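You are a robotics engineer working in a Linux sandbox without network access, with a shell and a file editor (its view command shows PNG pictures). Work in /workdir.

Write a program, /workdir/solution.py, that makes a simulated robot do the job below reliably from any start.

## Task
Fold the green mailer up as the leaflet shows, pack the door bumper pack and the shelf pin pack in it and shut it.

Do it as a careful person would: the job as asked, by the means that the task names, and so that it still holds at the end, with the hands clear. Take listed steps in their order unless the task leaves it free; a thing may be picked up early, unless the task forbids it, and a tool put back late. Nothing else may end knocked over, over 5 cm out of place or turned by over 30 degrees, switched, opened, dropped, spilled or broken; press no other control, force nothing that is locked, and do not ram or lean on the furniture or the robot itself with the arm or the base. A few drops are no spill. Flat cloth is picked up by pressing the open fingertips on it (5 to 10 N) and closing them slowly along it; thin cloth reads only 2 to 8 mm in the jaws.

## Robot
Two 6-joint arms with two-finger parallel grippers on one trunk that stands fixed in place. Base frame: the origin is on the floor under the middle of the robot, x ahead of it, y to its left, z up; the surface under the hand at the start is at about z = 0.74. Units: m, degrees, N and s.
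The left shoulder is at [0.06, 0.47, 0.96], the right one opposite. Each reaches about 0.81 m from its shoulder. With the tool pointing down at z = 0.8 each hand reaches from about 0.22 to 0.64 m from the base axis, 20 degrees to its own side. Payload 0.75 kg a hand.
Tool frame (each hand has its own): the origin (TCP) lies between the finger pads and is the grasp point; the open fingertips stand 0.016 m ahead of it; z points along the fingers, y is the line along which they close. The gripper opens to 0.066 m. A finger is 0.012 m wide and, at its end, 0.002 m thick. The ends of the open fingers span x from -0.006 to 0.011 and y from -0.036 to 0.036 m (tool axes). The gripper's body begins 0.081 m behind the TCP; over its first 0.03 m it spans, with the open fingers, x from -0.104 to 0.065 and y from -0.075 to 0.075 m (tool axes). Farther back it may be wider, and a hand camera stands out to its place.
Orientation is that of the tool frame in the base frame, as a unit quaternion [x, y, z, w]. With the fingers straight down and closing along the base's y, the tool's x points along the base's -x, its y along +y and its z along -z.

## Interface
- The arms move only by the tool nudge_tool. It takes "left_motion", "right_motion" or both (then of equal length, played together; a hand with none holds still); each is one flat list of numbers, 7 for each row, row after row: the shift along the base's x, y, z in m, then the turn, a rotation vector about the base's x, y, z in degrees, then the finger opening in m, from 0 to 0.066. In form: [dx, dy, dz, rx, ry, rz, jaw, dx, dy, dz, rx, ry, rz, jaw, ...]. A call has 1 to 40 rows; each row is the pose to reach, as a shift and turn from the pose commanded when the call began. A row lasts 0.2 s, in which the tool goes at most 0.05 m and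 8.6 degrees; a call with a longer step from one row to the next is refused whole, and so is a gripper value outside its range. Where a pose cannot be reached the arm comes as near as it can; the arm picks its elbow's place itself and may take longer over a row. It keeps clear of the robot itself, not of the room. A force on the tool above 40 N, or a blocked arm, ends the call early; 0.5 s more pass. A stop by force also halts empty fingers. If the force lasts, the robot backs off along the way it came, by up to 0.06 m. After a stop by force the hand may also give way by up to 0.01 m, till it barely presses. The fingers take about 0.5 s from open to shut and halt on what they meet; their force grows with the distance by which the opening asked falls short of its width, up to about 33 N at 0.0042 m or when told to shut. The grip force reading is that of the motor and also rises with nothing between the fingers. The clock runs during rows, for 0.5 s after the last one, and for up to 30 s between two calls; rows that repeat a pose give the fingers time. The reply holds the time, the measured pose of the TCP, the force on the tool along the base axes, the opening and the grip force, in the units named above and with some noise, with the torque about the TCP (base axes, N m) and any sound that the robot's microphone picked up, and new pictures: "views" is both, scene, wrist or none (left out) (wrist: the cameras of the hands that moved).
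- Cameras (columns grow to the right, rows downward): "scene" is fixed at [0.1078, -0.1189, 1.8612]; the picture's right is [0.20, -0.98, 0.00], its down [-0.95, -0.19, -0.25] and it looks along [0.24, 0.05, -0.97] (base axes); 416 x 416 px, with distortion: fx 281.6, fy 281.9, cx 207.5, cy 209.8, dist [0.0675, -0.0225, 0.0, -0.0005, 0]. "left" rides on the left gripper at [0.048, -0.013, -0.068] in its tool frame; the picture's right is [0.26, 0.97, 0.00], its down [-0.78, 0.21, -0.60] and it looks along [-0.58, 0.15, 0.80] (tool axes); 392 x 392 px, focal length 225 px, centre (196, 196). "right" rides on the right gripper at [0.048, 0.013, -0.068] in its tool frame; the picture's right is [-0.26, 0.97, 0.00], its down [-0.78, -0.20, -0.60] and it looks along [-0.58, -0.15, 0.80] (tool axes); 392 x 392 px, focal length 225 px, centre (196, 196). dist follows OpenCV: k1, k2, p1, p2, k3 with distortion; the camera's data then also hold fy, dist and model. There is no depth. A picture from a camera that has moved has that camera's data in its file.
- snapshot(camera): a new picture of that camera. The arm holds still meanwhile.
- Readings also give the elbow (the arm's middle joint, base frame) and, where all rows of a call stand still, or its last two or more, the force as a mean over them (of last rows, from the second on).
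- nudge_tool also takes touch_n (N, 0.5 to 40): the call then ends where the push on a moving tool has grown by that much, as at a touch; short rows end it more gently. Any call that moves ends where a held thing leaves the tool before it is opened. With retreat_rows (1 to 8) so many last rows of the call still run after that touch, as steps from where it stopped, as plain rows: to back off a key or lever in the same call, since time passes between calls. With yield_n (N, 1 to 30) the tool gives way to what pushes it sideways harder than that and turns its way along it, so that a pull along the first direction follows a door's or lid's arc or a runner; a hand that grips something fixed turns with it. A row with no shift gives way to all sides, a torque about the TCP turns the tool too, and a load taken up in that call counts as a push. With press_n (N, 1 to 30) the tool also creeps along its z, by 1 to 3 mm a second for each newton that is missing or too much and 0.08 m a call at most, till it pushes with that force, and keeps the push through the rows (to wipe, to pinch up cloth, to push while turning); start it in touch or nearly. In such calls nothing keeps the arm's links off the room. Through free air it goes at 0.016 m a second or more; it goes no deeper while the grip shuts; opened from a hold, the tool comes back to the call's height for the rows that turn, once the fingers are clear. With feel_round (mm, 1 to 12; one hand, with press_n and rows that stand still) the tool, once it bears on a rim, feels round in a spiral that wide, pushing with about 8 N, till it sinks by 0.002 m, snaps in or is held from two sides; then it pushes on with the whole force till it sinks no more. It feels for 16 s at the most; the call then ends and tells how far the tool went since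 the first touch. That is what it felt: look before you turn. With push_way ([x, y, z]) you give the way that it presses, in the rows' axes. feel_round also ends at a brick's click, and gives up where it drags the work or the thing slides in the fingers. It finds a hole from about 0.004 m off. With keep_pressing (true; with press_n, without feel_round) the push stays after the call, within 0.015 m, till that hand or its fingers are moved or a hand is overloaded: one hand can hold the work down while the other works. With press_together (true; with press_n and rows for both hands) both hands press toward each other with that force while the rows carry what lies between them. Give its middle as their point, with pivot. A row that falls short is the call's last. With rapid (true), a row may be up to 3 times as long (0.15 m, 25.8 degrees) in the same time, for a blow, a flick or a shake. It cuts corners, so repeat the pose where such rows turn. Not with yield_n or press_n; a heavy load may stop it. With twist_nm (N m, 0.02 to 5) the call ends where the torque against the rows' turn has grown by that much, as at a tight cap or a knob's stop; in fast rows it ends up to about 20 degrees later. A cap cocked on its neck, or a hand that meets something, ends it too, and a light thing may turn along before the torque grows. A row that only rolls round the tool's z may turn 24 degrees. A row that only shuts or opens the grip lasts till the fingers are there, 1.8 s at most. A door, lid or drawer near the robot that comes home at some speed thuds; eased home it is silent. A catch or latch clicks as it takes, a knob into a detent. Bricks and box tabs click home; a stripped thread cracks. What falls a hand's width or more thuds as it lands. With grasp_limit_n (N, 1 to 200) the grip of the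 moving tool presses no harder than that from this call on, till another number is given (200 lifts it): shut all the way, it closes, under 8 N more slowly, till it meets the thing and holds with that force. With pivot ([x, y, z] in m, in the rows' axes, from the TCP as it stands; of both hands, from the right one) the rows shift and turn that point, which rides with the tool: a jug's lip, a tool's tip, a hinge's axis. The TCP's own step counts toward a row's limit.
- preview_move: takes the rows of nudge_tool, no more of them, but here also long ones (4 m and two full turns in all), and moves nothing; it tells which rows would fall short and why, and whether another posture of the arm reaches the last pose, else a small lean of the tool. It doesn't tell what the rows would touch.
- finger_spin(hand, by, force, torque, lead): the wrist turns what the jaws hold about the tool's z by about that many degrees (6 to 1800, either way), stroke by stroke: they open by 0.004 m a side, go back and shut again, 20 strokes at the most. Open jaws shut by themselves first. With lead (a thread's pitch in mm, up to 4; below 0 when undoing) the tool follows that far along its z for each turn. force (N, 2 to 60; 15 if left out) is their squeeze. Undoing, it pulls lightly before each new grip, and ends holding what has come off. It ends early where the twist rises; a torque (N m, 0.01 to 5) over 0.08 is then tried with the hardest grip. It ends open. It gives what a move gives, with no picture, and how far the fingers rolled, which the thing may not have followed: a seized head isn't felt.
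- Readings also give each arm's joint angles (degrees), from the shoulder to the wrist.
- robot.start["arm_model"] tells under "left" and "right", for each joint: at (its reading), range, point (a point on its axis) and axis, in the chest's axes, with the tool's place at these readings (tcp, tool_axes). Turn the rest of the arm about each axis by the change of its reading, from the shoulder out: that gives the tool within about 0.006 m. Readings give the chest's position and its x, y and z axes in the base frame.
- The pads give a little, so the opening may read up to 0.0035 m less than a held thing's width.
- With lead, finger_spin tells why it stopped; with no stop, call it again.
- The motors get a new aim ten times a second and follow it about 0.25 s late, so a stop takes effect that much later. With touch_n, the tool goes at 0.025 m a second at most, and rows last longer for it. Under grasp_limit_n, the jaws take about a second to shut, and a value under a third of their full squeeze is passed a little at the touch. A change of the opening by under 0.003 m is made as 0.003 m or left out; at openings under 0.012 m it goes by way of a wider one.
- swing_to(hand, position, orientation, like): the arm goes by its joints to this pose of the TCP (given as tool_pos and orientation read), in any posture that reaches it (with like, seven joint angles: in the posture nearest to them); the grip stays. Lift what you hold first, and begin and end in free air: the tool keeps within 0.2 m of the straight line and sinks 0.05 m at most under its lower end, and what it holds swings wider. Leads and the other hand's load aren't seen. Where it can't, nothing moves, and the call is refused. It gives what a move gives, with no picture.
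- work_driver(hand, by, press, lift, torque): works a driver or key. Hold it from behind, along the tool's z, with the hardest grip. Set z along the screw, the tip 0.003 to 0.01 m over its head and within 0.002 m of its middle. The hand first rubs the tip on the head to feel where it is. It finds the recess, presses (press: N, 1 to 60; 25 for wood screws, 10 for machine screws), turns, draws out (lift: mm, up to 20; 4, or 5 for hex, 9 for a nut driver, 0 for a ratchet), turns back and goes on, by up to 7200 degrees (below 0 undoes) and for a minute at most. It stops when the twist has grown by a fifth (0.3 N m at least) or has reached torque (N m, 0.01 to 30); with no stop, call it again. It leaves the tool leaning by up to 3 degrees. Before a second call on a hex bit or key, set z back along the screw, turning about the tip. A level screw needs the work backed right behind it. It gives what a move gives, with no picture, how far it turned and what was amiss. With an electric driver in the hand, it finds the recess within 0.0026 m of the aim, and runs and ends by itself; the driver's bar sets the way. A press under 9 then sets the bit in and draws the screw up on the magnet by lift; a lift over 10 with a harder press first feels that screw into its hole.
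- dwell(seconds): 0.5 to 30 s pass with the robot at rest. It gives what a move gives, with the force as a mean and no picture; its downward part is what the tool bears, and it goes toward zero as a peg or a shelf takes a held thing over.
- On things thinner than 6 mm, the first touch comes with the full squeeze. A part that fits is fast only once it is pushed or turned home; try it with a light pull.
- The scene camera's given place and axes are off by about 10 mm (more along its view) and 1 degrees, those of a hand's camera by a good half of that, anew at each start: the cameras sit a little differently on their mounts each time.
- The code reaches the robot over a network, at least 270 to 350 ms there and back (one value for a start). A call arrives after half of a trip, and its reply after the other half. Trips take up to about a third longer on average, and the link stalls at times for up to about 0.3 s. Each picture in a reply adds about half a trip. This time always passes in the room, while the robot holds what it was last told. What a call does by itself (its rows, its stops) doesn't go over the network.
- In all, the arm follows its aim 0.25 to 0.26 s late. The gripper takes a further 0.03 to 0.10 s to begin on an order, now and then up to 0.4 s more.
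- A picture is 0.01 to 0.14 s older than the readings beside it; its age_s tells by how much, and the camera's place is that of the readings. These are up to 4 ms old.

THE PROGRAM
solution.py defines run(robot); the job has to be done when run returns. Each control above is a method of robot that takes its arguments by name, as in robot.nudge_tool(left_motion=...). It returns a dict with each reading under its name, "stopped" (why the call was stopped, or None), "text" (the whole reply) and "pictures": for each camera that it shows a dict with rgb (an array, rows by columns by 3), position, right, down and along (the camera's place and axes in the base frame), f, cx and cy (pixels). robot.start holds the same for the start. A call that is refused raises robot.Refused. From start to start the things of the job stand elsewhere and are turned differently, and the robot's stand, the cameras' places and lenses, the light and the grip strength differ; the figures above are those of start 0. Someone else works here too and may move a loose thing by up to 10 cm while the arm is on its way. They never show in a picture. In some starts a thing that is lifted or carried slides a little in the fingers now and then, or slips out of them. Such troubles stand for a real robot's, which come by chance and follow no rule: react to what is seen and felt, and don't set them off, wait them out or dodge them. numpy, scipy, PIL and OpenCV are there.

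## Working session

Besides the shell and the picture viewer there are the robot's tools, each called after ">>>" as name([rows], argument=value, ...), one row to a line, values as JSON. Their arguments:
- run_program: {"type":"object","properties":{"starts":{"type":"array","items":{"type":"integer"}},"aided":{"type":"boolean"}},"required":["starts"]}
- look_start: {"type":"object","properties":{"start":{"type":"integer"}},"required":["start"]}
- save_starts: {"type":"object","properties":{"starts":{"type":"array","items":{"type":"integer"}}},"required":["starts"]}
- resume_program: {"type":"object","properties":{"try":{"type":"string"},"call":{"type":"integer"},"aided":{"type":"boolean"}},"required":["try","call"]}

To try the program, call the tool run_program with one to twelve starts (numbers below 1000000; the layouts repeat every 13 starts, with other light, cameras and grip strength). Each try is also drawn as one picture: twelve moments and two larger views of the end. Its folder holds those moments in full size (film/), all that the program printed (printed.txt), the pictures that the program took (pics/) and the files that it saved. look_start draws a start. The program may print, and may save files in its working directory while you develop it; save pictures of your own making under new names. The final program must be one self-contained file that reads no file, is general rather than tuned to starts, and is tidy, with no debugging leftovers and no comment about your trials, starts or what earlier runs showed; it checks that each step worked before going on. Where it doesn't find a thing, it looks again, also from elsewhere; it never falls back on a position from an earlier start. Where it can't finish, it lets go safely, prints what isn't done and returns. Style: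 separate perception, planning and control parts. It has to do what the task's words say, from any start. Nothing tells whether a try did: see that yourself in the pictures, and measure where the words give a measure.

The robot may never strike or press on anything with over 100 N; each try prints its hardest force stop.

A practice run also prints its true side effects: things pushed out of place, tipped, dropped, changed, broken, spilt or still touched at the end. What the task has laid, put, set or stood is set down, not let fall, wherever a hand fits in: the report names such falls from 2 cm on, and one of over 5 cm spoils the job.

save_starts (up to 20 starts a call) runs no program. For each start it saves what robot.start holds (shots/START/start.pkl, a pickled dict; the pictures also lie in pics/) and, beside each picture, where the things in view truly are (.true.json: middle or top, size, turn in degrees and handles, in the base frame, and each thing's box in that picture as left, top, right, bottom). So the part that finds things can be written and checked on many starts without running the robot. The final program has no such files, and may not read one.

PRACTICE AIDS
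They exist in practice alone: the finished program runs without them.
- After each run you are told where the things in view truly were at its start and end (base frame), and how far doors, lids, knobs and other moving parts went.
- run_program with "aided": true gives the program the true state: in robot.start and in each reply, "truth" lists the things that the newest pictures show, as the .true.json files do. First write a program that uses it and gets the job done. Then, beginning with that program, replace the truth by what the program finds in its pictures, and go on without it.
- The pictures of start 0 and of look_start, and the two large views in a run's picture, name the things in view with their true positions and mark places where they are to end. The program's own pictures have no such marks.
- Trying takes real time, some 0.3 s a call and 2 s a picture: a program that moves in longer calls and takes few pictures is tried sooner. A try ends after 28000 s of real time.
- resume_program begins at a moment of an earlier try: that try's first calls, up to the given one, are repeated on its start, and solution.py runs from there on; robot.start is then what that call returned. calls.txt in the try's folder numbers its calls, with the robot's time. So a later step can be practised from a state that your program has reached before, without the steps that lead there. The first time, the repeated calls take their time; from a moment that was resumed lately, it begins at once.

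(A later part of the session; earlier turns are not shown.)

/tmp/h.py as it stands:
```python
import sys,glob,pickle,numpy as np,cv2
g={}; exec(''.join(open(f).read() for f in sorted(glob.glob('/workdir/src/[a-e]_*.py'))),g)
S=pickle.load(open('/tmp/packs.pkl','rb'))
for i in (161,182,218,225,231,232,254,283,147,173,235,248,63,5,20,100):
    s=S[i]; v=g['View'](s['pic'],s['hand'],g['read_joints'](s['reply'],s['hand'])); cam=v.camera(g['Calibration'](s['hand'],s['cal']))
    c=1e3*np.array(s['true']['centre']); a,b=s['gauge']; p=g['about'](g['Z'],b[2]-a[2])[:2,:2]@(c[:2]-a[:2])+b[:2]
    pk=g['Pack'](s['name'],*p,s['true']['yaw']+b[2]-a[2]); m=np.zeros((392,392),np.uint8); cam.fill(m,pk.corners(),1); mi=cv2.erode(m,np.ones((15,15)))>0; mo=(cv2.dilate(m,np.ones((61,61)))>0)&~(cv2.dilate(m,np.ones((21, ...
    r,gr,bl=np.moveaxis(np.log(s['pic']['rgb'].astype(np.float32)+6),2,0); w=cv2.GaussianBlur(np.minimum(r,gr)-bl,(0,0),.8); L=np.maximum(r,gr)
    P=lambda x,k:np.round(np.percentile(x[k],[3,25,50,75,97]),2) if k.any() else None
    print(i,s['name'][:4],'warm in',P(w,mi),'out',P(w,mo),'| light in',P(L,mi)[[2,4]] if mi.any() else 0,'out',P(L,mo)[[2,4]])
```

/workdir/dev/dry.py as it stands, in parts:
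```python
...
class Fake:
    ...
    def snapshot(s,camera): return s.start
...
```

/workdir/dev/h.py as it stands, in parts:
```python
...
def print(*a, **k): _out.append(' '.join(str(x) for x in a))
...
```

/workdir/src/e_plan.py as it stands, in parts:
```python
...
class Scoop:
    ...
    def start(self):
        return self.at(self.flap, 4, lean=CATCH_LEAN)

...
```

```bash
cd /workdir && sed -n 1,300p src/g_job.py
```

```text
# ======================================================================= the job

class Job:
    """Goes through the leaflet's steps; each is done, looked at, and done again where it has not worked."""

    def __init__(self, robot):
        self.hands, self.mailer, self.packs = Hands(robot), None, dict.fromkeys(HANDS)
        self.unhidden, self.bent, self.clicks = dict.fromkeys(HANDS, 1), {}, dict.fromkeys(HANDS, 0)
        self.laden, self.lid_home = None, False

    def steps(self):
        return [('find the mailer', self.survey), ('clear the packs away', self.park_packs),
                ('bring the blank within reach', self.place_blank), ('fold the front wall', self.front_wall),
                ('fold the back wall', self.back_wall), ('fold the ears in', self.ears),
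                ('fold the outer side walls', self.outer_walls), ('lock the right side wall', lambda: self.side('right')),
                ('lock the left side wall', lambda: self.side('left')), ('fold the tuck flap', self.tuck),
                ('fold the wings', self.wings), ('put the packs in', self.pack), ('shut the lid', self.shut)]

    def achieve(self, done, act, *parts, tries=4):
        """Acts and looks, at those parts above all, until it is done."""
        for _ in range(tries):
            if done():
                return
            try:
                act()
            except Trouble as trouble:
                print('Backing off, as', trouble)
                self.let_go()
            self.look(*parts)
        if not done():
            raise Trouble('it did not work in %d tries' % tries)

    def let_go(self):
        """Frees both hands; a pack is set down first."""
        hands = self.hands
        for hand in sorted(HANDS, key=lambda hand: hands[hand].push[2] < -15):
            laden = hand == self.laden
            hands.back_off(hand, 0 if laden or hands[hand].opening < 1 else OPEN, PACK_GRIP if laden else FULL_GRIP)
        if self.laden:
            self.set_aside(self.laden)

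    # ------------------------------------------------------------------- looking

    def view(self, hand):
        view = self.hands.view(hand)
        view.clear *= self.unhidden[hand]
        return view

    def views_from(self, goals):
        self.hands.travel(goals)
        return [self.view(hand) for hand in goals]

    def survey(self):
        """Looks at the flat blank from many sides, which also tells how arms and cameras truly stand."""
        hands = self.hands
        for height in (990, 1030, 960):
            views = self.views_from({hand: Goal(np.array([340, 40, height]) + 240 * outward(hand), DOWN, OPEN) for hand in HANDS})
            for poses in zip(*(SURVEY[hand] for hand in HANDS)):
                views += self.views_from({hand: Goal(*hands[hand].calibration.tip(np.radians(q))) for hand, q in zip(HANDS, poses)})
            self.unhidden = {hand: beside_fingers([view for view in views if view.hand == hand]) for hand in HANDS}
            for view in views:
                view.clear *= self.unhidden[view.hand]
            rough = find_blank(views, hands.calibrations())
            if rough is None:
                continue
            calibrations, self.mailer, scatter = calibrate(views[2:], rough)
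            if (scatter > 8).sum() <= 2:
                for hand in HANDS:
                    hands[hand].calibration = calibrations[hand]
                    self.packs[hand] = find_pack(PACK_OF[hand], views, calibrations)
                return self.look()
        raise Trouble('the flat blank is not to be made out')

    def look(self, *parts):
        """Both hands go up and see how the mailer lies; those parts may stand in any way."""
        calibrations, choices = self.hands.calibrations(), [shapes(part) for part in parts]
        lettering = 0.1 * (self.mailer['lid'] > 60)
        for distance, tolerated in ((360, 0.2), (385, 0.2), (420, 0.28), (360, 0.35)):
            views = self.views_from({hand: self.hands.reachable(hand, overviews(self.mailer, hand, distance)) for hand in HANDS})
            seen = track(views, calibrations, self.mailer, choices)
            if seen[1] > 0.2 + lettering:
                seen = min(seen, track(views, calibrations, search(views, calibrations, self.mailer), choices), key=lambda fit: fit[1])
            if seen[1] < tolerated + lettering:
                shift, self.mailer = self.mailer.away(seen[0].place), seen[0]
                if shift < 50:
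                    return
            elif distance == 385:
                choices += [shapes(part) for part in ('back', 'front') if part not in parts and not self.mailer.fixed(part)]
        raise Trouble('the mailer is not to be made out')

    def glance(self, hand, flap):
        """A look at a flap on the table, with that hand's camera from where it is."""
        choices = [[{hand + ' outer': angle} for angle in (0, 4, 8, 12)]] * flap.endswith('inner')
        choices += [[{flap: angle} for angle in (0, 10, 20, 30)]]
        mailer, misfit = track([self.view(hand)], self.hands.calibrations(), self.mailer, choices, 3)
        if misfit > 0.4 or self.mailer.away(mailer.place) > 15:
            raise Trouble('the mailer is not where it was')
        self.mailer = mailer

    def seek_pack(self, hand):
        """Looks closely at the hand's pack: at its last place, wherever a camera glimpses it, or all over the table."""
        hands, name = self.hands, PACK_OF[hand]
        last = self.packs[hand].foot if self.packs[hand] else glimpse(name, [hands.scene()])
        for spot, distance in [(last, CLOSE)] * (last is not None) + [(spot, FAR) for spot in search_spots(hand)]:
            for _ in range(4):
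                away = self.mailer.away(spot)
                views = self.views_from({hand: hands.reachable(hand, close_ups(hand, spot, FAR if away < 200 else distance))})
                pack = find_pack(name, views, hands.calibrations(), TABLE + CARD * (away < 90))
                if pack and distance == CLOSE and np.linalg.norm(pack.foot - spot) < 45:
                    self.packs[hand] = pack
                    return pack
                spot, distance = pack.foot if pack else glimpse(name, views + [hands.scene()]), CLOSE
                if spot is None:
                    break
        raise Trouble('the %s is not to be seen' % name)

    # ------------------------------------------------------------------- the packs

    def slide(self, hand, pack):
        hands = self.hands
        way = hands.reachable(hand, pack_slides(self.mailer, pack, hand), 100)
        hands.press({hand: way[0]}, SLIDE_FORCE)
        hands.move({hand: way}, 8)
        hands.withdraw([hand], 100 * Z)
        self.packs[hand] = Pack(pack.name, *way[-1].tip[:2], pack.yaw, pack.foot[2])

    def plan_grasp(self, hand):
        """Gives the hand's pack and a grasp on it; one that lies out of reach or against the box is slid clear first."""
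        for _ in range(3):
            pack = self.seek_pack(hand)
            if not self.mailer.holds(pack.foot, 70):
                with suppress(Trouble):
                    return pack, self.hands.reachable(hand, pack_grasps(pack, hand), 70)
            self.slide(hand, pack)
            if self.mailer.holds(pack.foot):
                break
        raise Trouble('the %s does not lie where the fingers can take it' % pack.name)

    def pick_up(self, hand):
        """Takes the hand's pack by its long sides, if a last look shows it still there, and lifts it a little."""
        hands, (pack, grasp) = self.hands, self.plan_grasp(hand)
        now = find_pack(pack.name, self.views_from({hand: grasp.shifted(70 * Z)}), hands.calibrations(), pack.foot[2])
        if now is None or np.linalg.norm(now.foot - pack.foot) > 12 or abs(wrap(now.yaw - pack.yaw, 180)) > 15:
            raise Trouble('the %s is no longer where it was' % pack.name)
        hands.descend({hand: grasp}, 18)
        hands.move({hand: [grasp]}, 6, free=True)
        hands.move({hand: [Goal(jaw=0)] + [Goal()] * 5}, grasp_limit_n=PACK_GRIP)
        self.laden = hand
        self.check_hold(hand)
        hands.move({hand: [Goal(grasp.tip + 16 * Z)]}, 8)

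    def check_hold(self, hand):
        if abs(self.hands[hand].opening + 1 - Pack.SIZES[PACK_OF[hand]][1]) > 5:
            self.laden = None
            raise Trouble('the %s is not between the fingers' % PACK_OF[hand])

    def put_down(self, hand, goal, play):
        """Lowers the pack to the goal, opens by `play` and goes up."""
        hands = self.hands
        hands.move({hand: [goal.shifted(8 * Z)]}, 15, free=True)
        self.check_hold(hand)
        hands.move({hand: [goal, Goal(), Goal(jaw=min(hands[hand].opening + play, OPEN)), Goal(), Goal()]}, 3)
        self.laden = None
        hands.withdraw([hand], 115 * Z, grasp_limit_n=FULL_GRIP)

    def set_aside(self, hand):
        """Takes the pack to its place at the side of the table."""
        hands, goal = self.hands, Goal(np.r_[PARKING[hand], TABLE + GRASP_HEIGHT], leaning(X, GRASP_LEAN, -X))
        hands.travel({hand: goal.shifted((hands[hand].aimed()[0] - goal.tip) * Z)})
        self.put_down(hand, goal, 20)
        self.packs[hand] = Pack(PACK_OF[hand], *PARKING[hand], 0)

    def park_packs(self):
        """Makes room for the blank's side flaps and for the hands."""
        for hand in HANDS:
            def clear():
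                pack = self.packs[hand] or self.seek_pack(hand)
                return ((pack.corners()[:, :2] - PARKING[hand]) @ outward(hand)[:2]).min() > -65

            def park():
                self.pick_up(hand)
                self.set_aside(hand)
            self.achieve(clear, park, tries=6)

    def pack(self):
        hands = self.hands
        for hand in HANDS:
            def packed():
                pack = find_pack(PACK_OF[hand], [self.view(side) for side in HANDS], hands.calibrations(), TABLE + CARD)
                if pack and self.mailer.holds(pack.foot):
                    self.packs[hand] = pack
                return pack is not None and in_box(self.mailer, pack)

            def put_in():
                if self.mailer.holds(self.packs[hand].foot):
                    return self.slide(hand, self.seek_pack(hand))
                self.bring_to(PACKING_PLACE, 15)
                self.pick_up(hand)
                beside, *over = pack_route(self.mailer, hand)
                hands.travel({hand: beside})
                self.check_hold(hand)
                hands.move({hand: over}, 20, free=True)
                self.put_down(hand, pack_place(self.mailer, hand), 9)
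            self.achieve(packed, put_in, tries=6)

    # ------------------------------------------------------------------- moving the mailer

    def bring_to(self, place, slack):
        """Sees to it that the mailer lies within `slack` of that place."""
        move = self.drag if self.mailer['front'] < 60 else self.carry
        self.achieve(lambda: self.mailer.off(place) < slack, lambda: move(place), tries=6)

    def drag(self, place):
        """Slides the flat blank under two fingertips."""
        hands, route = self.hands, drag_route(self.mailer, place)
        ways = {hand: hands.reachable(hand, drag_ways(route, hand), 100) for hand in HANDS}
        hands.press({hand: way[0] for hand, way in ways.items()}, DRAG_FORCE)
        self.mailer = self.mailer.placed(*place)
        hands.move(ways, 12)
        hands.move({hand: [way[-1].shifted(-0.7 * hands[hand].miss() * (1, 1, 0))] for hand, way in ways.items()})
        hands.withdraw(HANDS, 100 * Z)

    def carry(self, place):
        """Takes the mailer by its front wall, which is lifted a little."""
        hands, mailer = self.hands, self.mailer
        hand = 'left' if mailer.y + place[1] > -20 else 'right'
        hands.approach({hand: wall_pinch(mailer, hand, 30)}, 80, 0)
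        hands.move({hand: [Goal(jaw=0)] + [Goal()] * 3})
        self.check_pinch(hand)
        offset = (hands[hand].now()[0] - wall_pinch(mailer, hand).tip) * (0, 0, 1)
        self.mailer = mailer.placed(*place)
        hands.move({hand: [wall_pinch(mailer, hand).shifted(offset + 5 * Z), wall_pinch(self.mailer, hand).shifted(offset + 5 * Z)]}, 12, free=True)
        hands.move({hand: [wall_pinch(self.mailer, hand).shifted(offset + Z), Goal(), Goal(jaw=24), Goal(), Goal()]})
        hands.withdraw([hand], 90 * Z)

    def place_blank(self):
        self.bring_to(WALL_PLACE, 14)

    # ------------------------------------------------------------------- folding

    def hold(self, hand, pose, above=100.0):
        self.hands.press({hand: holding(self.mailer, *pose)}, HOLD_FORCE, above)

    def check_pinch(self, hand):
        if not 0.8 < self.hands[hand].opening < 6:
            raise Trouble('the card is not between the fingers')

    def top(self, name):
        return overfold(name, self.bent.get(name), self.mailer[name])

    def scoop(self, hand, holder, *flap):
        """With the other hand holding the card in line, raises a flap's edge off the table."""
        hands = self.hands
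        self.hold(OTHER[hand], holder)
        hands.approach({hand: Scoop(self.mailer, *flap).start()}, 90, 20)
        for _ in range(6):
            self.glance(hand, flap[0])
            scoop = Scoop(self.mailer, *flap)
            if scoop.gap > 7:
                return scoop
            hands.move({hand: [scoop.start().shifted(5 * Z)]}, 7, free=True)
            hands.move({hand: [scoop.start(), Goal(push=-3 * Z), Goal()]}, 2)
            hands.move({hand: scoop.engage(), OTHER[hand]: [Goal(push=6 * scoop.flap.out - HOLD_FORCE * Z)]}, 1.5)
            hands.move({hand: scoop.lift()}, 14)
            hands.move({OTHER[hand]: [Goal(push=-HOLD_FORCE * Z)]})
        raise Trouble('the %s does not come off the table' % flap[0])

    def front_wall(self):
        self.achieve(lambda: self.mailer['front'] > 80, self.raise_front, 'front', 'left front ear', 'right front ear')

    def raise_front(self):
        hands, top, angle = self.hands, self.top('front'), self.mailer['front']
        self.bring_to(WALL_PLACE, 16)
        flap = ('front', 30, self.mailer.right)
        if angle < 35:
            scoop = self.scoop('right', FRONT_HOLD, *flap)
            way = scoop.under(SCOOP_LEAN) + scoop.overfolding(10, top)
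        else:
            self.hold('left', FRONT_HOLD)
            scoop = Scoop(self.mailer, *flap)
            way = scoop.overfolding(angle - 15, top)
            hands.approach({'right': Goal(way[0].tip, way[0].axes, way[0].jaw)}, 90)
        hands.move({'right': way}, 7)
        hands.insist('right')
        hands.dwell(5)
        self.bent['front'] = top
        self.note('held', 'right')
        back = scoop.overfolding(70, top)
        hands.move({'right': [Goal(back[-4].tip), Goal(back[0].tip, push=0 * Z), Goal(back[0].tip + 12 * scoop.flap.out)]}, 10)
        hands.withdraw(HANDS, 80 * Z)
        self.mailer = self.mailer.folded({'front': 88, 'left front ear': -26, 'right front ear': -26})

    def back_wall(self):
        self.achieve(lambda: self.mailer['back'] > 73 and self.mailer['lid'] < -20, self.raise_back,
                     'back', 'left back ear', 'right back ear')

    def take_wing(self, top):
        """Gets the left wing between the fingers and the other hand on the base. Gives the stages of the way up."""
        hands = self.hands
        if self.mailer['back'] < 7:
```

```bash
cd /workdir && sed -n 301,600p src/g_job.py
```

```text
            scoop = self.scoop('left', LID_HOLD, 'left wing', 198, -self.mailer.back)
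            stages = crank_stages(0, top)
            hands.move({'left': scoop.under(40) + [scoop.bending(scoop.flap.bent(8), 20, 14, 45)] + wing_entry(self.mailer, 'left', stages[0])}, 6)
            hands.withdraw(['right'], 30 * Z)
            self.hold('right', CRANK_HOLD, 75)
        else:
            self.hold('right', CRANK_HOLD)
            stages = crank_stages(self.mailer['back'], top)
            stages[0][1] = self.mailer['lid']
            way = under_wing(self.mailer, 'left', stages[0])
            hands.approach({'left': way[0]}, 90, 0)
            hands.move({'left': way + wing_entry(self.mailer, 'left', stages[0])}, 6)
        self.check_pinch('left')
        return stages

    def raise_back(self):
        """The lid, held by its wing, cranks the back wall up and over while it stays leaning back itself."""
        hands, top = self.hands, self.top('back')
        self.bring_to(LID_PLACE, 10)
        stages, mailer = self.take_wing(top), self.mailer
        hands.move({'left': [crank(mailer, 'left', *stage) for stage in stages[1:] if stage[0] <= 120]}, 8)
        self.check_pinch('left')
        hands.withdraw(['right'], mailer.way(30, -20, 110))
        self.hold('right', FLAP_HOLD)
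        hands.move({'left': [crank(mailer, 'left', *stage) for stage in stages if stage[0] > 120]}, 8)
        hands.dwell(3)
        hands.insist('left', 1)
        hands.dwell(4)
        self.check_pinch('left')
        self.bent['back'] = top
        self.note('held', 'left', HANDS)
        rest = (88, -38, 0, 20)
        hands.move({'left': [wing_pinch(mailer, 'left', *stage, push=share * hands['left'].push) for *stage, share in
                             between([(*stages[-1], 1), (125, -51, 0, 24, 0.6), (*rest, 0)], 7)]}, 10)
        hands.move({'left': [Goal(jaw=40), Goal(), Goal(), wing_pinch(mailer, 'left', *rest, depth=85)]}, 15)
        hands.withdraw(HANDS, 80 * Z)
        self.mailer = mailer.folded({'back': 86, 'lid': -37, 'left wing': 5, 'left back ear': -25, 'right back ear': -25})

    def ears(self):
        for hand in HANDS:
            names = ['%s %s ear' % (hand, wall) for wall in ('back', 'front')]
            left_open = lambda: [name for name in names if self.mailer[name] < 85.5 and self.top(name) > self.bent.get(name, 0) + 2
                                 or self.mailer[name] < 78]
            self.achieve(lambda: not left_open(), lambda: self.push_ears(hand, left_open()), *names)

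    def push_ears(self, hand, names):
        hands = self.hands
        self.bring_to(BOX_PLACE, 9)
        self.hold(OTHER[hand], ASIDE[OTHER[hand]])
        for name in names:
            wall, top = name.split()[1], self.top(name)
            way = ear_way(self.mailer, hand, wall, top)
            hands.approach({hand: way[0]}, 90)
            hands.move({hand: way}, 9)
            hands.dwell(6)
            self.bent[name] = top
            hands.move({hand: [ear_push(self.mailer, hand, wall, *row) for row in between([(top, 1), (88, 0), (60, 0)], 4)]}, 15)
            hands.withdraw([hand], self.mailer.way(SIDE[hand] * 20, 0, 70))
            self.mailer = self.mailer.folded({name: 90})
        hands.withdraw([OTHER[hand]], 90 * Z)

    def outer_walls(self):
        for hand in HANDS:
            self.achieve(lambda: self.mailer[hand + ' outer'] > 30, lambda: self.raise_side(hand), hand + ' side')

    def raise_side(self, hand):
        hands = self.hands
        self.bring_to(BOX_PLACE, 15)
        scoop = self.scoop(hand, LOCK_HOLD[OTHER[hand]], hand + ' inner', 8, -self.mailer.back)
        way = [scoop.bending(side_folded(self.mailer, hand, outer, over).frame(hand + ' inner'), over / 2, depth, lean)
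               for outer, over, depth, lean in between(SIDE_RISE, 5)]
        hands.move({hand: scoop.under(36) + way}, 9)
        hands.dwell(3)
        hands.move({hand: [Goal(way[-4].tip), Goal(way[11].tip, push=0 * Z), Goal(way[10].tip + 25 * scoop.flap.out)]}, 15)
        hands.withdraw(HANDS, 100 * Z)
        self.mailer = side_folded(self.mailer, hand, 46, 16)

    def side(self, hand):
        """The inner wall's tabs click into the base; without a click, a wall that stays down after all tries must do."""
        def go_on():
            before = self.hands.clicks
            (self.press_side if self.mailer.locked(hand) else self.lock_side)(hand)
            self.clicks[hand] += self.hands.clicks - before
        try:
            self.achieve(lambda: self.mailer.locked(hand) and self.clicks[hand] >= 2, go_on, hand + ' side', tries=5)
        except Trouble:
            if not self.mailer.locked(hand):
                raise
            print('The %s inner wall is down, but only %d of its 2 tabs clicked.' % (hand, self.clicks[hand]))

    def press_ear(self, hand, wall):
        """Bears on an ear's top edge, so that its wall stands upright."""
        self.hands.approach({hand: ear_press(self.mailer, hand, wall, 0, 0)}, 80, 5)
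        self.hands.move({hand: [ear_press(self.mailer, hand, wall, *row) for row in between([(0, 0), (0, 3), (1, 6)], 6)]}, 4)

    def straighten(self, hand):
        """Front and back wall sag outward, and their ears then stand too high for the side wall to go over them."""
        ears = [(side, wall) for wall in ('front', 'back') for side in HANDS
                if self.mailer['%s %s ear' % (side, wall)] > 96 and self.mailer.over(side) < 55
                or side != hand and self.mailer[wall] < (88 if wall == 'front' else 82)]
        for side, wall in ears:
            name = '%s %s ear' % (side, wall)
            self.press_ear(side, wall)
            self.hands.dwell(6)
            self.hands.withdraw([side], 110 * Z)
            self.mailer = self.mailer.folded({wall: 90, name: min(self.mailer[name], 91)})
        if ears:
            self.look()

    def lock_side(self, hand):
        hands, holder = self.hands, OTHER[hand]
        self.bring_to(BOX_PLACE, 15)
        if not self.mailer.locked(holder):
            self.straighten(hand)
        mailer, (up, down) = self.mailer, side_ways(self.mailer, hand)
        self.clicks[hand], clicks = 0, hands.clicks + 2
        self.hold(holder, LOCK_HOLD[holder])
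        hands.approach({hand: Goal(up[0].tip, up[0].axes, up[0].jaw)}, 70, 8)
        hands.move({hand: up}, 8)
        self.note('up', hand, HANDS)
        hands.withdraw([holder], 90 * Z)
        if not mailer.locked(holder):
            self.mailer = mailer.folded({'back': max(mailer['back'] - 2, 80)})
        self.press_ear(holder, 'back')
        hands.move({hand: down}, 8)
        hands.dwell(3)
        self.note('over', hand, HANDS)
        self.squeeze(hand, down[-1])
        self.seat(hand, clicks)
        hands.move({hand: [Goal(axes=wall_grip(mailer, hand, 0).axes, push=0 * Z)]
                    + [Goal(jaw=jaw) for jaw in (14, 20, 30, 30, 30, 30)]}, grasp_limit_n=FULL_GRIP)
        self.mailer = mailer.folded({hand + ' outer': 90, hand + ' top': 81, hand + ' inner': 99, 'front': 90.5, 'back': 89})
        if hands.clicks < clicks:
            self.mailer = side_folded(mailer, hand, 52, 105)
            hands.move({hand: sum(side_ways(self.mailer, hand), [])[::-1]}, 12)
        hands.withdraw([hand], 100 * Z)
        hands.withdraw([holder], 90 * Z)

    def squeeze(self, hand, start):
        """Shuts the fingers on the doubled side wall, till its tabs stand over their slots."""
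        hands = self.hands
        for lean in (7, 10, 13):
            hands.move({hand: side_squeeze(self.mailer, hand, start, hands[hand].now()[0][2] + 1, lean)}, 8)
            self.note('shut', hand, HANDS)
            if 6 < hands[hand].opening < 11:
                return
            hands.move({hand: [start, Goal(), Goal()]}, 8)
        raise Trouble('the %s inner wall does not lie against the outer one' % hand)

    def seat(self, hand, clicks):
        """Bears down and rocks the wall: leaning in, the inner finger drags the tabs into their slots; leaning out, with
        a looser grip, the outer one slips after it."""
        hands = self.hands
        hands.move({hand: [Goal(push=-SEAT_FORCE * Z)] + [Goal()] * 3})
        for lean, grip in ((-5, SEAT_GRIP), (5, FULL_GRIP)) * 7:
            aim, height = hands[hand].aimed()[0], hands[hand].now()[0][2]
            if hands.clicks >= clicks or height < TABLE + 5.5:
                return
            spot = np.r_[aim[:2], max(height, aim[2] - 1.2)]
            hands.move({hand: [Goal(spot, wall_grip(self.mailer, hand, share * lean).axes) for share in np.linspace(-0.8, 1, 8)]
                        + [Goal()] * 4}, grasp_limit_n=grip)
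            self.note('rock %d' % lean, hand)

    def press_side(self, hand):
        """For a side wall that stays down with its tabs only in the mouths of their slots."""
        self.hands.press({hand: top_press(self.mailer, hand)}, HOLD_FORCE, 80)
        self.hands.dwell(3)
        self.note('top', hand)
        self.hands.withdraw([hand], 100 * Z)

    def tuck(self):
        self.achieve(lambda: self.mailer['tuck'] > 60, self.bend_tuck, 'lid')

    def bend_tuck(self):
        self.bring_to(BOX_PLACE, 15)
        self.hold('right', LOCK_HOLD['right'])
        lid, top = self.mailer['lid'], self.top('tuck')
        self.lead_tuck([(lid, top)], (lid, 0.59 * top), 44)
        self.bent['tuck'] = top

    def lead_tuck(self, stages, rest, jaw):
        """Takes the tuck flap from the side, leads lid and flap through those angles, and lets go where they will rest."""
        hands, mailer = self.hands, self.mailer
        start = mailer['lid'], mailer['tuck']
        hands.approach({'left': tuck_pinch(mailer, *start, -20, jaw)}, 70, 0)
        hands.move({'left': [tuck_pinch(mailer, *start), Goal(jaw=0)] + [Goal()] * 4}, 10)
        self.check_pinch('left')
        hands.move({'left': [tuck_pinch(mailer, *row) for row in between([start, *stages], 26)]}, 8)
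        hands.dwell(6)
        self.note('held', 'left', HANDS)
        hands.move({'left': [tuck_pinch(mailer, *row) for row in between([stages[-1], rest], 3)]
                    + [Goal(jaw=24), Goal(), Goal(), tuck_pinch(mailer, *rest, -75)]}, 15)
        hands.withdraw(HANDS, 90 * Z)
        self.mailer = mailer.folded({'lid': rest[0], 'tuck': rest[1]})

    def wings(self):
        names = {hand: hand + ' wing' for hand in HANDS}
        open_wings = lambda: [hand for hand, name in names.items() if self.mailer[name] < (84 if self.bent.get(name, 0) < 170 else 72)]
        self.achieve(lambda: not open_wings(), lambda: self.bend_wing(open_wings()[0]), *names.values(), tries=7)

    def bend_wing(self, hand):
        hands, name = self.hands, hand + ' wing'
        self.bring_to(BOX_PLACE, 15)
        self.hold(OTHER[hand], WING_HOLD[OTHER[hand]])
        mailer, top = self.mailer, self.top(name)
        way, way_back = wing_ways(mailer, hand, top)
        hands.approach({hand: way[0].shifted(35 * SIDE[hand] * mailer.right)}, 80, 0)
        hands.move({hand: way}, 8)
        if top > 168:
            hands.move({hand: [Goal(way[-1].tip - 4 * mailer.frame('lid').normal, jaw=0, push=0 * Z)] + [Goal()] * 7}, 8, grasp_limit_n=CARD_GRIP)
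        hands.dwell(6)
        self.bent[name] = top
        self.note('held', hand)
        hands.move({hand: way_back}, 10, grasp_limit_n=FULL_GRIP)
        hands.withdraw([hand], 75 * SIDE[hand] * mailer.right)
        hands.withdraw(HANDS, 90 * Z)
        self.mailer = mailer.folded({name: 88})

    def shut(self):
        def is_shut():
            if self.mailer['lid'] > 85:
                self.hands.dwell(10)
                self.look('lid')
            return self.mailer['lid'] > 85 and self.lid_home

        def go_on():
            lid = self.mailer['lid']
            (self.close_lid if lid < 5 else self.reopen if lid < 68 else self.press_lid)()
        self.achieve(is_shut, go_on, 'lid', tries=7)

    def close_lid(self):
        """The hand tips the lid forward, pinches the tuck flap in behind the front wall and presses the lid home."""
        hands = self.hands
        self.bring_to(PACKING_PLACE, 20)
        mailer = self.mailer
        start, upright = (mailer['lid'] - 3, mailer['tuck'], 12), (10, mailer['tuck'], 3)
        hands.press({'right': wall_press(mailer)}, 10)
        first = corner_grip(mailer, *start, 20)
        hands.approach({'left': first.shifted(-70 * mailer.right)}, 50, 0)
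        hands.move({'left': [first] + [corner_grip(mailer, *row) for row in between([start, upright], 8)] + [Goal(push=-6 * Z)]}, 8)
        hands.withdraw(['right'], mailer.way(190, -15, 120))
        self.note('lid', 'left', ['right'])
        hands.move({'left': tucking_way(mailer)}, 12, grasp_limit_n=CARD_GRIP)
        self.note('lid', 'left', ['right'])
        hands.move({'left': [corner_grip(mailer, *row) for row in between([(70, 128, 0), (72, 112, 25)], 8)]}, 8, grasp_limit_n=FULL_GRIP)
        self.press_home(74)

    def press_lid(self):
        """For a lid whose tuck flap is in the box, but not all the way."""
        lid = min(self.mailer['lid'], 84)
        self.hands.approach({'left': lid_press(self.mailer, lid)}, 70)
        self.press_home(lid)

    def press_home(self, lid):
        """Presses the lid down; the finger's height tells whether it is home, which pictures from above do not."""
        hands = self.hands
        hands.move({'left': [lid_press(self.mailer, angle) for angle in np.r_[lid:92:2, 92.5]] + [Goal(push=-12 * Z)]}, 8)
        hands.insist('left')
        hands.dwell(5)
        self.lid_home = hands['left'].now()[0][2] < lid_press(self.mailer, 89).tip[2]
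        self.note('lid %.1f' % (hands['left'].now()[0][2] - lid_press(self.mailer, 91).tip[2]), 'left', ['right'])
        hands.withdraw(['left'], 90 * Z)
        self.mailer = self.mailer.folded({'lid': 90, 'tuck': 90})

    def reopen(self):
        """A lid that has sprung half open is bent back, since the pinch on its crease needs it to push against the hand."""
        self.hands.press({'right': side_press(self.mailer)}, 15, 70)
        self.lead_tuck([(-48, 90)], (-26, 68), 30)
```

```bash
cd /workdir && cat dev/build.py && cat dev/e30.py && python3 dev/build.py 0 12 && timeout 560 python3 dev/dry.py 7 q=1 | tail -20
```

```text
# build.py FIRST LAST [run folder with checkpoint] [true] [x=extra.py]
import sys,glob,pickle,zlib,base64
a=sys.argv[1:]; first,last=int(a[0]),int(a[1]); run=next((x for x in a[2:] if x[0].isdigit()),None); ck=None
if run:
    run=glob.glob('/workdir/runs/%s*'%run)[0]; CK=pickle.load(open(run+'/ck.pkl','rb')); raw=pickle.dumps({**pickle.loads(CK[next((x for x in a[2:] if x[0]=='c' and x[1:].isdigit()),first)]),'U':CK['fingers']}); ck=base64.b64encode(zlib.compress(raw)).decode(); print('resume',run.split('/')[-1],'call',pickle.loads(raw)['n'])
src=''.join(open(f).read() for f in sorted(glob.glob('/workdir/src/[a-g]_*.py')))
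ex=''.join(open(x[2:]).read() for x in a if x.startswith('x='))
open('/workdir/solution.py','w').write(src+'\nFIRST, LAST, TRUE_EYES, CHECKPOINT = %r\n'%((first,last,'true' in a,ck),)+open('/workdir/dev/h.py').read()+ex)

def _exp(s):
    s.seat('right', s.hands.clicks + 2)
    s.hands.move({'right': [Goal(axes=wall_grip(s.mailer, 'right', 0).axes, push=0 * Z)] + [Goal(jaw=jaw) for jaw in (14, 20, 30, 30, 30, 30)]}, grasp_limit_n=FULL_GRIP); s.note('open', 'right')
Job.steps = lambda s: [('x', lambda: _exp(s))] * 20
   5 survey>views_from  :: r/LEAFLET 19
   41 place_blank>bring_to>drag  :: r/elbowHI 5
   125 ears>push_ears  :: r/LEAFLET 19
   126 ears>push_ears  :: r/HULL 10 r/LEAFLET 16 r/elbow5 18
   275 pack>pick_up  :: r/LEAFLET 22
dry 302 calls 1221 s
```

```bash
cd /workdir && ls runs | tail -15; cat runs/065_start109/printed.txt; head -60 runs/065_start109/calls.txt | cut -c1-200; cat dev/h.py | head -120
```

```text
063_start69
063_start70
064_start66
065_start104
065_start105
065_start106
065_start107
065_start108
065_start109
065_start110
065_start111
065_start112
065_start113
065_start114
065_start116
Backing off, as the shelf pin pack is not between the fingers
Backing off, as the left hand cannot reach [665. 407. 745.]
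Backing off, as the left hand cannot reach [665. 407. 745.]
Backing off, as the left hand cannot reach [664. 407. 745.]
Backing off, as the left hand cannot reach [665. 407. 745.]
Backing off, as the left hand cannot reach [664. 407. 745.]
Stopped, as it did not work in 6 tries. Not done: clear the packs away; bring the blank within reach; fold the front wall; fold the back wall; fold the ears in; fold the outer side walls; lock the right side wall; lock the left side wall; fold the tuck flap; fold the wings; put the packs in; shut the lid.
1 5.7 s nudge_tool
2 6.1 s snapshot
3 6.7 s snapshot
4 15.2 s nudge_tool
5 15.6 s snapshot
6 16.2 s snapshot
7 25.4 s nudge_tool
8 29.6 s nudge_tool
9 30.0 s snapshot
10 30.5 s snapshot
11 36.8 s nudge_tool
12 37.1 s snapshot
13 37.6 s snapshot
14 45.0 s nudge_tool
15 45.4 s snapshot
16 46.0 s snapshot
17 55.1 s nudge_tool
18 56.4 s nudge_tool
19 56.8 s snapshot
20 57.3 s snapshot
21 66.0 s nudge_tool
22 66.3 s snapshot
23 66.9 s snapshot
24 73.3 s nudge_tool
25 73.6 s snapshot
26 74.1 s snapshot
27 93.9 s nudge_tool
28 98.0 s nudge_tool
29 98.3 s snapshot
30 98.9 s snapshot
31 108.5 s nudge_tool
32 109.6 s nudge_tool
33 110.0 s snapshot
34 114.2 s nudge_tool
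35 114.6 s snapshot
36 116.5 s nudge_tool
37 118.5 s nudge_tool
38 120.7 s nudge_tool
39 123.2 s nudge_tool
40 124.9 s nudge_tool
41 126.8 s nudge_tool
42 129.5 s nudge_tool
43 131.7 s nudge_tool
44 134.1 s nudge_tool
45 136.4 s nudge_tool
46 137.9 s nudge_tool
47 139.3 s nudge_tool
48 141.2 s nudge_tool
49 150.3 s nudge_tool
50 154.2 s nudge_tool
51 154.5 s snapshot
52 155.1 s snapshot
53 164.5 s nudge_tool
54 165.5 s nudge_tool
55 165.9 s snapshot
56 168.6 s nudge_tool
57 169.0 s snapshot
58 170.6 s nudge_tool
59 172.1 s nudge_tool
60 174.8 s nudge_tool

# ---- development harness
import pickle as _pk, builtins as _bi, traceback as _tb, base64 as _b64, zlib as _zl
np.set_printoptions(precision=1, suppress=True, linewidth=200)
TN = lambda n: n + ' wall' if n.split()[-1] in ('front', 'back', 'outer', 'inner') else n.replace('tuck', 'tuck flap').replace('top', 'wall top').replace('wing', 'lid wing')
AB = lambda n: ''.join(w[0] for w in n.split()) if ' ' in n else n
_out, _log, _T, _ck = [], [], {}, {}
def print(*a, **k): _out.append(' '.join(str(x) for x in a))
def _truth(r): return {t['name'].replace('green mailer ', ''): t for t in r.get('truth') or []}
def _fmt(m, names=CREASES):
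    if m['left top'] > 60 and m['right top'] > 60 and getattr(_job, 'quiet', 0): names = [n for n in names if n.split()[-1] not in ('ear', 'outer', 'inner')]
    return '@%.0f %.0f %.1f ' % (m.x, m.y, m.yaw) + ' '.join(('%s=%.1f' if n.split()[-1] in ('top', 'inner', 'outer') and m[n] > 60 else '%s=%.0f') % (AB(n), m[n]) for n in names if abs(m[n]) > 1.5)
class _Spy:
    def __init__(s, robot):
        s._r = robot; s.start = robot.start; s.Refused = robot.Refused; s.n = 0; s.dry = getattr(robot, 'dry', None) is True; s.fresh = {}
        _log.append(('start', {}, robot.start, 0)); _T.update(_truth(robot.start))
    def __getattr__(s, n):
        f = getattr(s._r, n)
        def g(**kw):
            if n != 'snapshot' and '_job' in globals() and not s.dry: _ck['c%d' % s.n] = _pk.dumps(_save(_job))
            r = f(**kw); s.n += 1; _log.append((n, kw, r, s.n)); T = _truth(r); _T.update(T); s.fresh.update(T)
            for w in ('click', 'thud', 'crack', 'tear', 'snap', 'crunch'):
                if n != 'snapshot' and w in r.get('text', ''): i = r['text'].index(w); print('   sound', s.n, r['text'][max(i - 25, 0):i + 30].replace('\n', ' ')); break
            return r
        return g
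def _true_mailer(m, T):
    if 'green mailer' not in _T: return m
    t = _T['green mailer']; m = m.placed(1e3 * t['centre'][0], 1e3 * t['centre'][1], t['yaw']).folded({n: T[TN(n)]['now'] for n in CREASES if TN(n) in T})
    ks = [n for n in ('front', 'back', 'left outer', 'right outer') if TN(n) in T]
    if ks: m = m.placed(*least_squares(lambda p: np.r_[np.concatenate([m.placed(*p).frame(n).origin[:2] - 1e3 * np.array(T[TN(n)]['pivot'][:2]) for n in ks]), p[0] - m.x, p[1] - m.y, p[2] - m.yaw], [m.x, m.y, m.yaw]).x)
    a, b = getattr(_job, 'gauge', ((0, 0, 0), (0, 0, 0))); p = about(Z, b[2] - a[2])[:2, :2] @ (m.x - a[0], m.y - a[1])
    return m.placed(p[0] + b[0], p[1] + b[1], m.yaw + b[2] - a[2])
def _note(s, tag, hand=None, cams=None):
    r = s.hands.robot
    if r.dry: return
    r.fresh = {}
    for c in cams or ([hand] if hand else ['scene']): r.snapshot(camera=c)
    m = _true_mailer(s.mailer, r.fresh) if _T else s.mailer; M = np.array([m.right, m.back, Z]); tilt = r.fresh.get('green mailer', {}).get('tilt')
    print(r.n, tag, _fmt(m, [n for n in CREASES if TN(n) in r.fresh]), 'TILT%d' % tilt if tilt else '', *([] if hand is None else ['| miss', M @ s.hands[hand].miss(), 'F', M @ s.hands[hand].force, 'op %.1f' % s.hands[hand].opening]))
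Job.note = _note
_track = track; _looks = []
def track(views, cals, mailer, *a, **k):
    r = _job.hands.robot
    if r.dry: return mailer, 0.1
    _looks.append(dict(n=r.n, nv=len(views), m=(mailer.x, mailer.y, mailer.yaw, mailer.angles), a=a, k=k, cal={h: c.values for h, c in cals.items()}, q=[v.q for v in views]))
    if _T:
        t = _true_mailer(mailer, _T); _looks[-1]['true'] = (t.x, t.y, t.yaw, t.angles)
    if TRUE_EYES and _T:
        print(r.n, 'TRUE', _fmt(t)); return t, 0.1
    m, d = _track(views, cals, mailer, *a, **k)
    if _T: print(r.n, 'S%d' % len(views), _fmt(m), '| mf%.2f' % d, 'e%.1f %.1f %.1f' % (m.x - t.x, m.y - t.y, m.yaw - t.yaw), ' '.join('%s%+.0f' % (AB(n), m[n] - t[n]) for n in CREASES if abs(m[n] - t[n]) > (1.5 if n in ('front', 'back') else 3.5)))
    else: print(r.n, 'S%d' % len(views), _fmt(m), '| mf%.2f' % d)
    return m, d
_find_pack = find_pack
def find_pack(name, views, cals, *a, **k):
    p = _find_pack(name, views, cals, *a, **k); t = _T.get(name)
    if t and len(views) < 3: print(_job.hands.robot.n, 'PACK', name[:5], 'true', np.round(1e3 * np.array(t['centre'])), t['yaw'], t.get('tilt'), 'seen', p and (np.round(p.foot[:2]), round(p.yaw)))
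    return p
def _save(j):
    S = {h: {**j.hands[h].__dict__, 'calibration': j.hands[h].calibration.values} for h in HANDS}; m = j.mailer
    return dict(n=j.hands.robot.n, S=S, m=m and (m.x, m.y, m.yaw, m.angles), P={k: p and (*p.foot[:2], p.yaw, p.foot[2]) for k, p in j.packs.items()}, T=dict(_T), clicks=j.hands.clicks,
                X={k: v for k, v in j.__dict__.items() if k not in ('hands', 'mailer', 'packs', 'unhidden')})
def _load(j, c):
    for h in HANDS: j.hands[h].__dict__.update(c['S'][h]); j.hands[h].calibration = Calibration(h, c['S'][h]['calibration'])
    j.mailer = c['m'] and Mailer(*c['m']); j.packs = {k: p and Pack(PACK_OF[k], *p) for k, p in c['P'].items()}; j.hands.clicks = c['clicks']; j.unhidden = c['U']; j.hands.robot.n = c['n']; _T.update(c['T']); j.__dict__.update(c['X'])
def run(robot):
    global _job
    spy = _Spy(robot); c = CHECKPOINT and _pk.loads(_zl.decompress(_b64.b64decode(CHECKPOINT)))
    if c and 'left_tool_pos' not in spy.start:
        spy.start = dict(spy.start)
        for h in HANDS: spy.start.update({h + '_joint angles': np.insert(np.degrees(c['S'][h]['q']), 2, 0), h + '_tool_pos': forward(h, c['S'][h]['q'])[0] / 1e3, h + '_wrist_force': [0, 0, 0], h + '_opening': 0})
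    try:
        j = _job = Job(spy)
        if c: _load(j, c)
        if spy.dry: robot.attach(j)
        steps = j.steps(); i = FIRST
        for i, (name, step) in list(enumerate(steps))[FIRST:LAST + 1]:
            _ck[i] = _pk.dumps(_save(j)); print('== step', i, name, 'call', spy.n, 't %.0f' % j.hands.reply.get('time', 0))
            j.quiet = i > 8; step()
            if i == 0 and _T and not spy.dry: t = _true_mailer(j.mailer, _truth(spy.start)); j.gauge = (t.x, t.y, t.yaw), (j.mailer.x, j.mailer.y, j.mailer.yaw)
            if i == 0 and not spy.dry: print('cal', *[j.hands[h].calibration.values for h in HANDS], _fmt(j.mailer), [(p.foot[:2], round(p.yaw)) for p in j.packs.values() if p])
        _ck[i + 1] = _pk.dumps(_save(j)); print('== end call', spy.n, 't %.0f' % j.hands.reply.get('time', 0))
    except BaseException:
        t = _tb.format_exc(); print(" < ".join(l.strip().split("line ")[-1] for l in t.splitlines() if l.strip().startswith("File"))[-300:], t.splitlines()[-1])
    finally:
        if not spy.dry:
            _ck['fingers'] = _job.unhidden; _pk.dump(_log, open('log.pkl', 'wb')); _pk.dump(_ck, open('ck.pkl', 'wb')); _pk.dump(_looks, open('looks.pkl', 'wb')); open('out.txt', 'w').write('\n'.join(_out) + '\n')
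```

```bash
cd /workdir && python3 dev/build.py 0 1
```

```text
(no output)
```

>>> run_program(starts=[109], aided=true)

```text
start 109: the program ran to its end; ended at 186 s after 63 calls; force stops 0; side effects: none; picture: runs/066_start109/film.png
truly, at the start (base frame, m): green mailer middle [0.369, 0.166, 0.741], turned -81.0 degrees; door bumper pack middle [0.478, -0.191, 0.749], turned 8.0 degrees; green mailer inside top [0.373, 0.167, 0.743], turned -81.0 degrees; shelf pin pack middle [0.604, 0.399, 0.749], turned -91.0 degrees; green mailer right front ear middle [0.296, 0.025, 0.741], turned to -0.0 degrees (shut 90.0, open 0.0); green mailer right wall top middle [0.396, -0.001, 0.741], turned to 0.0 degrees (shut 90.0, open 0.0); green mailer right inner wall middle [0.401, -0.035, 0.741], turned to 0.0 degrees (shut 90.0, open 0.0); green mailer right outer wall middle [0.39, 0.033, 0.741], turned to 0.0 degrees (shut 90.0, open 0.0); green mailer left back ear middle [0.442, 0.308, 0.741], turned to 0.0 degrees (shut 90.0, open 0.0); green mailer left outer wall middle [0.347, 0.3, 0.741], turned to 0.0 degrees (shut 90.0, open 0.0); green mailer left wall top middle [0.342, 0.334, 0.741], turned to 0.0 degrees (shut 90.0, open 0.0); green mailer left inner wall middle [0.337, 0.368, 0.741], turned to 0.0 degrees (shut 90.0, open 0.0); green mailer front wall middle [0.275, 0.151, 0.741], turned to 0.0 degrees (shut 90.0, open 0.0); green mailer left front ear middle [0.255, 0.279, 0.741], turned to -0.0 degrees (shut 90.0, open 0.0); green mailer left lid wing middle [0.539, 0.311, 0.741], turned to 0.0 degrees (shut 90.0, open 0.0); green mailer back wall middle [0.463, 0.182, 0.741], turned to -0.0 degrees (shut 90.0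, open 0.0)
truly, at the end (base frame, m): green mailer middle [0.369, 0.166, 0.741], turned -81.0 degrees; door bumper pack middle [0.36, -0.375, 0.749], turned 0.0 degrees; green mailer inside top [0.373, 0.167, 0.743], turned -81.0 degrees; shelf pin pack middle [0.34, 0.45, 0.749], turned 0.0 degrees; green mailer left front ear middle [0.255, 0.279, 0.741], turned to -0.0 degrees (shut 90.0, open 0.0); green mailer left wall top middle [0.342, 0.334, 0.741], turned to 0.0 degrees (shut 90.0, open 0.0); green mailer left outer wall middle [0.347, 0.3, 0.741], turned to 0.0 degrees (shut 90.0, open 0.0); green mailer left inner wall middle [0.337, 0.368, 0.741], turned to 0.0 degrees (shut 90.0, open 0.0); green mailer right wall top middle [0.396, -0.001, 0.741], turned to 0.0 degrees (shut 90.0, open 0.0); green mailer right outer wall middle [0.39, 0.033, 0.741], turned to 0.0 degrees (shut 90.0, open 0.0); green mailer right inner wall middle [0.401, -0.035, 0.741], turned to 0.0 degrees (shut 90.0, open 0.0); green mailer right front ear middle [0.296, 0.025, 0.741], turned to -0.0 degrees (shut 90.0, open 0.0); green mailer right back ear middle [0.482, 0.054, 0.741], turned to 0.0 degrees (shut 90.0, open 0.0); green mailer front wall middle [0.275, 0.151, 0.741], turned to 0.0 degrees (shut 90.0, open 0.0); green mailer left back ear middle [0.442, 0.308, 0.741], turned to 0.0 degrees (shut 90.0, open 0.0); green mailer back wall middle [0.463, 0.182, 0.741], turned to -0.0 degrees (shut 90.0, open 0.0)
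truly, parts that move: green mailer right front ear turns from 90 (shut) to 0 (open) degrees: -0 at the start, -0 to -0 on the way, -0 at the end; green mailer right wall top turns from 90 (shut) to 0 (open) degrees: 0 at the start, 0 to 0 on the way, 0 at the end; green mailer right inner wall turns from 90 (shut) to 0 (open) degrees: 0 at the start, 0 to 0 on the way, 0 at the end; green mailer right outer wall turns from 90 (shut) to 0 (open) degrees: 0 at the start, 0 to 0 on the way, 0 at the end; green mailer left back ear turns from 90 (shut) to 0 (open) degrees: 0 at the start, 0 to 0 on the way, 0 at the end; green mailer left outer wall turns from 90 (shut) to 0 (open) degrees: 0 at the start, 0 to 0 on the way, 0 at the end; green mailer left wall top turns from 90 (shut) to 0 (open) degrees: 0 at the start, 0 to 0 on the way, 0 at the end; green mailer left inner wall turns from 90 (shut) to 0 (open) degrees: 0 at the start, 0 to 0 on the way, 0 at the end
```

```bash
cd /workdir && cat runs/066_start109/out.txt | cut -c1-260
```

```text
== step 0 find the mailer call 0 t 0
30 S2 @367 166 -80.9  | mf0.02 e-1.3 0.1 -0.1 
cal [ -0.1   0.2  -0.3   0.1   0.7   1.8   0.7  -0.7   0.6   2.4  -4.7 -10.1  -0.   -0.2  -0.1] [ 0.3  0.1  0.2 -1.2 -0.1  2.  -0.7  0.7  1.4  5.7 -1.2  0.7 -0.3 -0.1  0.1] @367 166 -80.9  [(array([602.9, 398.7]), 90), (array([ 476.9, -191.1]), 8)]
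== step 1 clear the packs away call 30 t 97
33 PACK shelf true [604. 399. 749.] -91.0 0 seen (array([603., 399.]), 89)
35 PACK shelf true [604. 399. 749.] -91.0 0 seen (array([603., 400.]), 89)
47 S2 @368 166 -80.8  | mf0.02 e0.1 -0.0 0.0 
49 PACK door  true [ 478. -191.  749.] 8.0 0 seen (array([ 477., -192.]), 8)
51 PACK door  true [ 478. -191.  749.] 8.0 0 seen (array([ 477., -191.]), 8)
63 S2 @368 166 -80.8  | mf0.02 e0.1 0.0 0.0 
== end call 63 t 185
```

View /workdir/runs/066_start109/film.png

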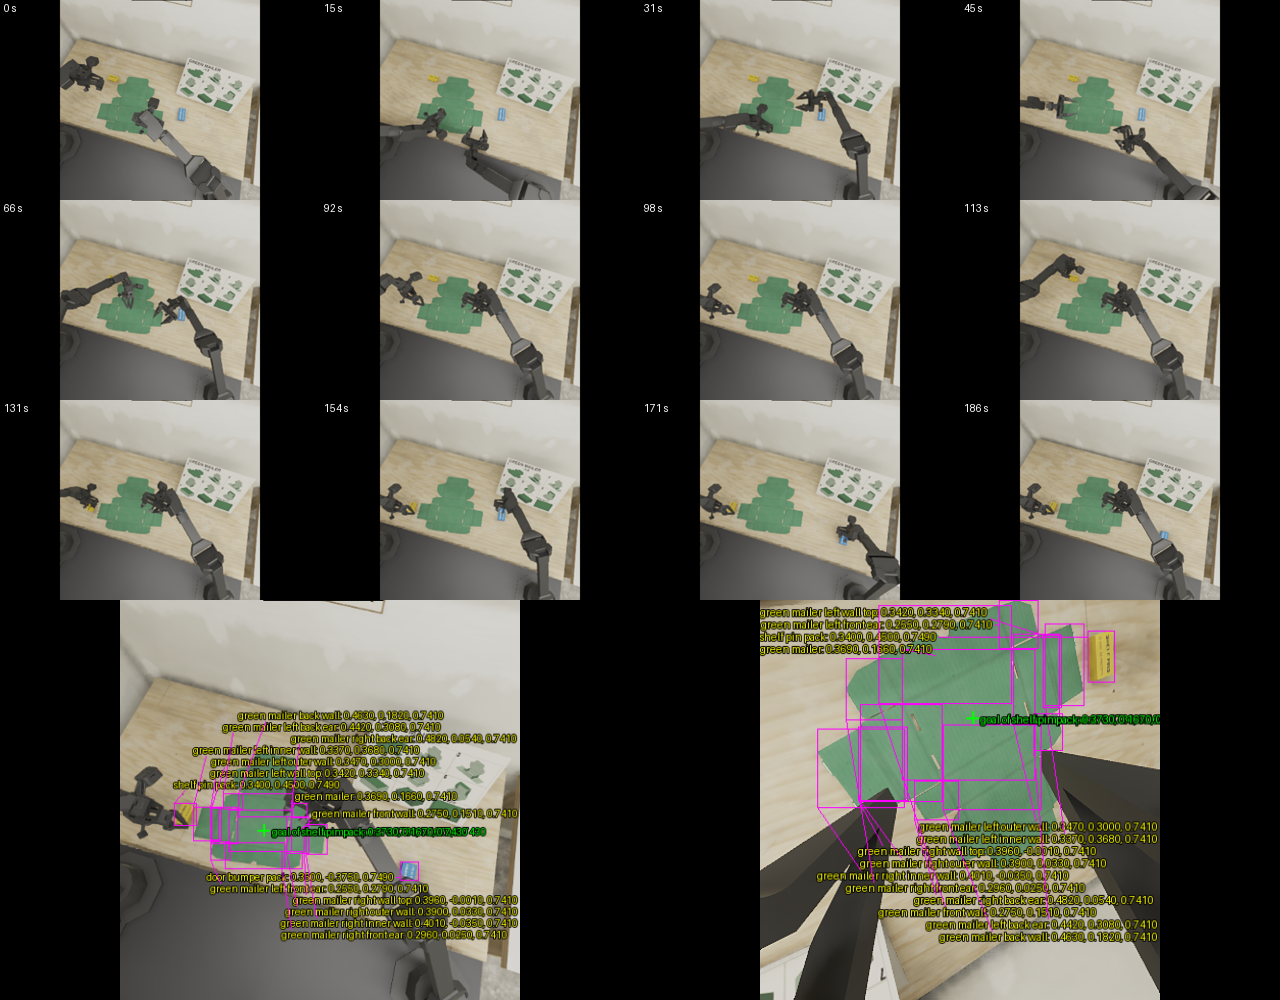

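```bash
cd /workdir && cat > solution.py <<'EOF'
def run(robot):
    for cam in ('left', 'scene'):
        r = robot.snapshot(camera=cam)
        print(cam, [(t['centre'], t['yaw'], t.get('tilt')) for t in r.get('truth') or [] if 'shelf' in t['name']])
    print({k: v for k, v in robot.start.items() if k.startswith('left')}, robot.start.get('text', '')[:600])
EOF
```

```text
(no output)
```

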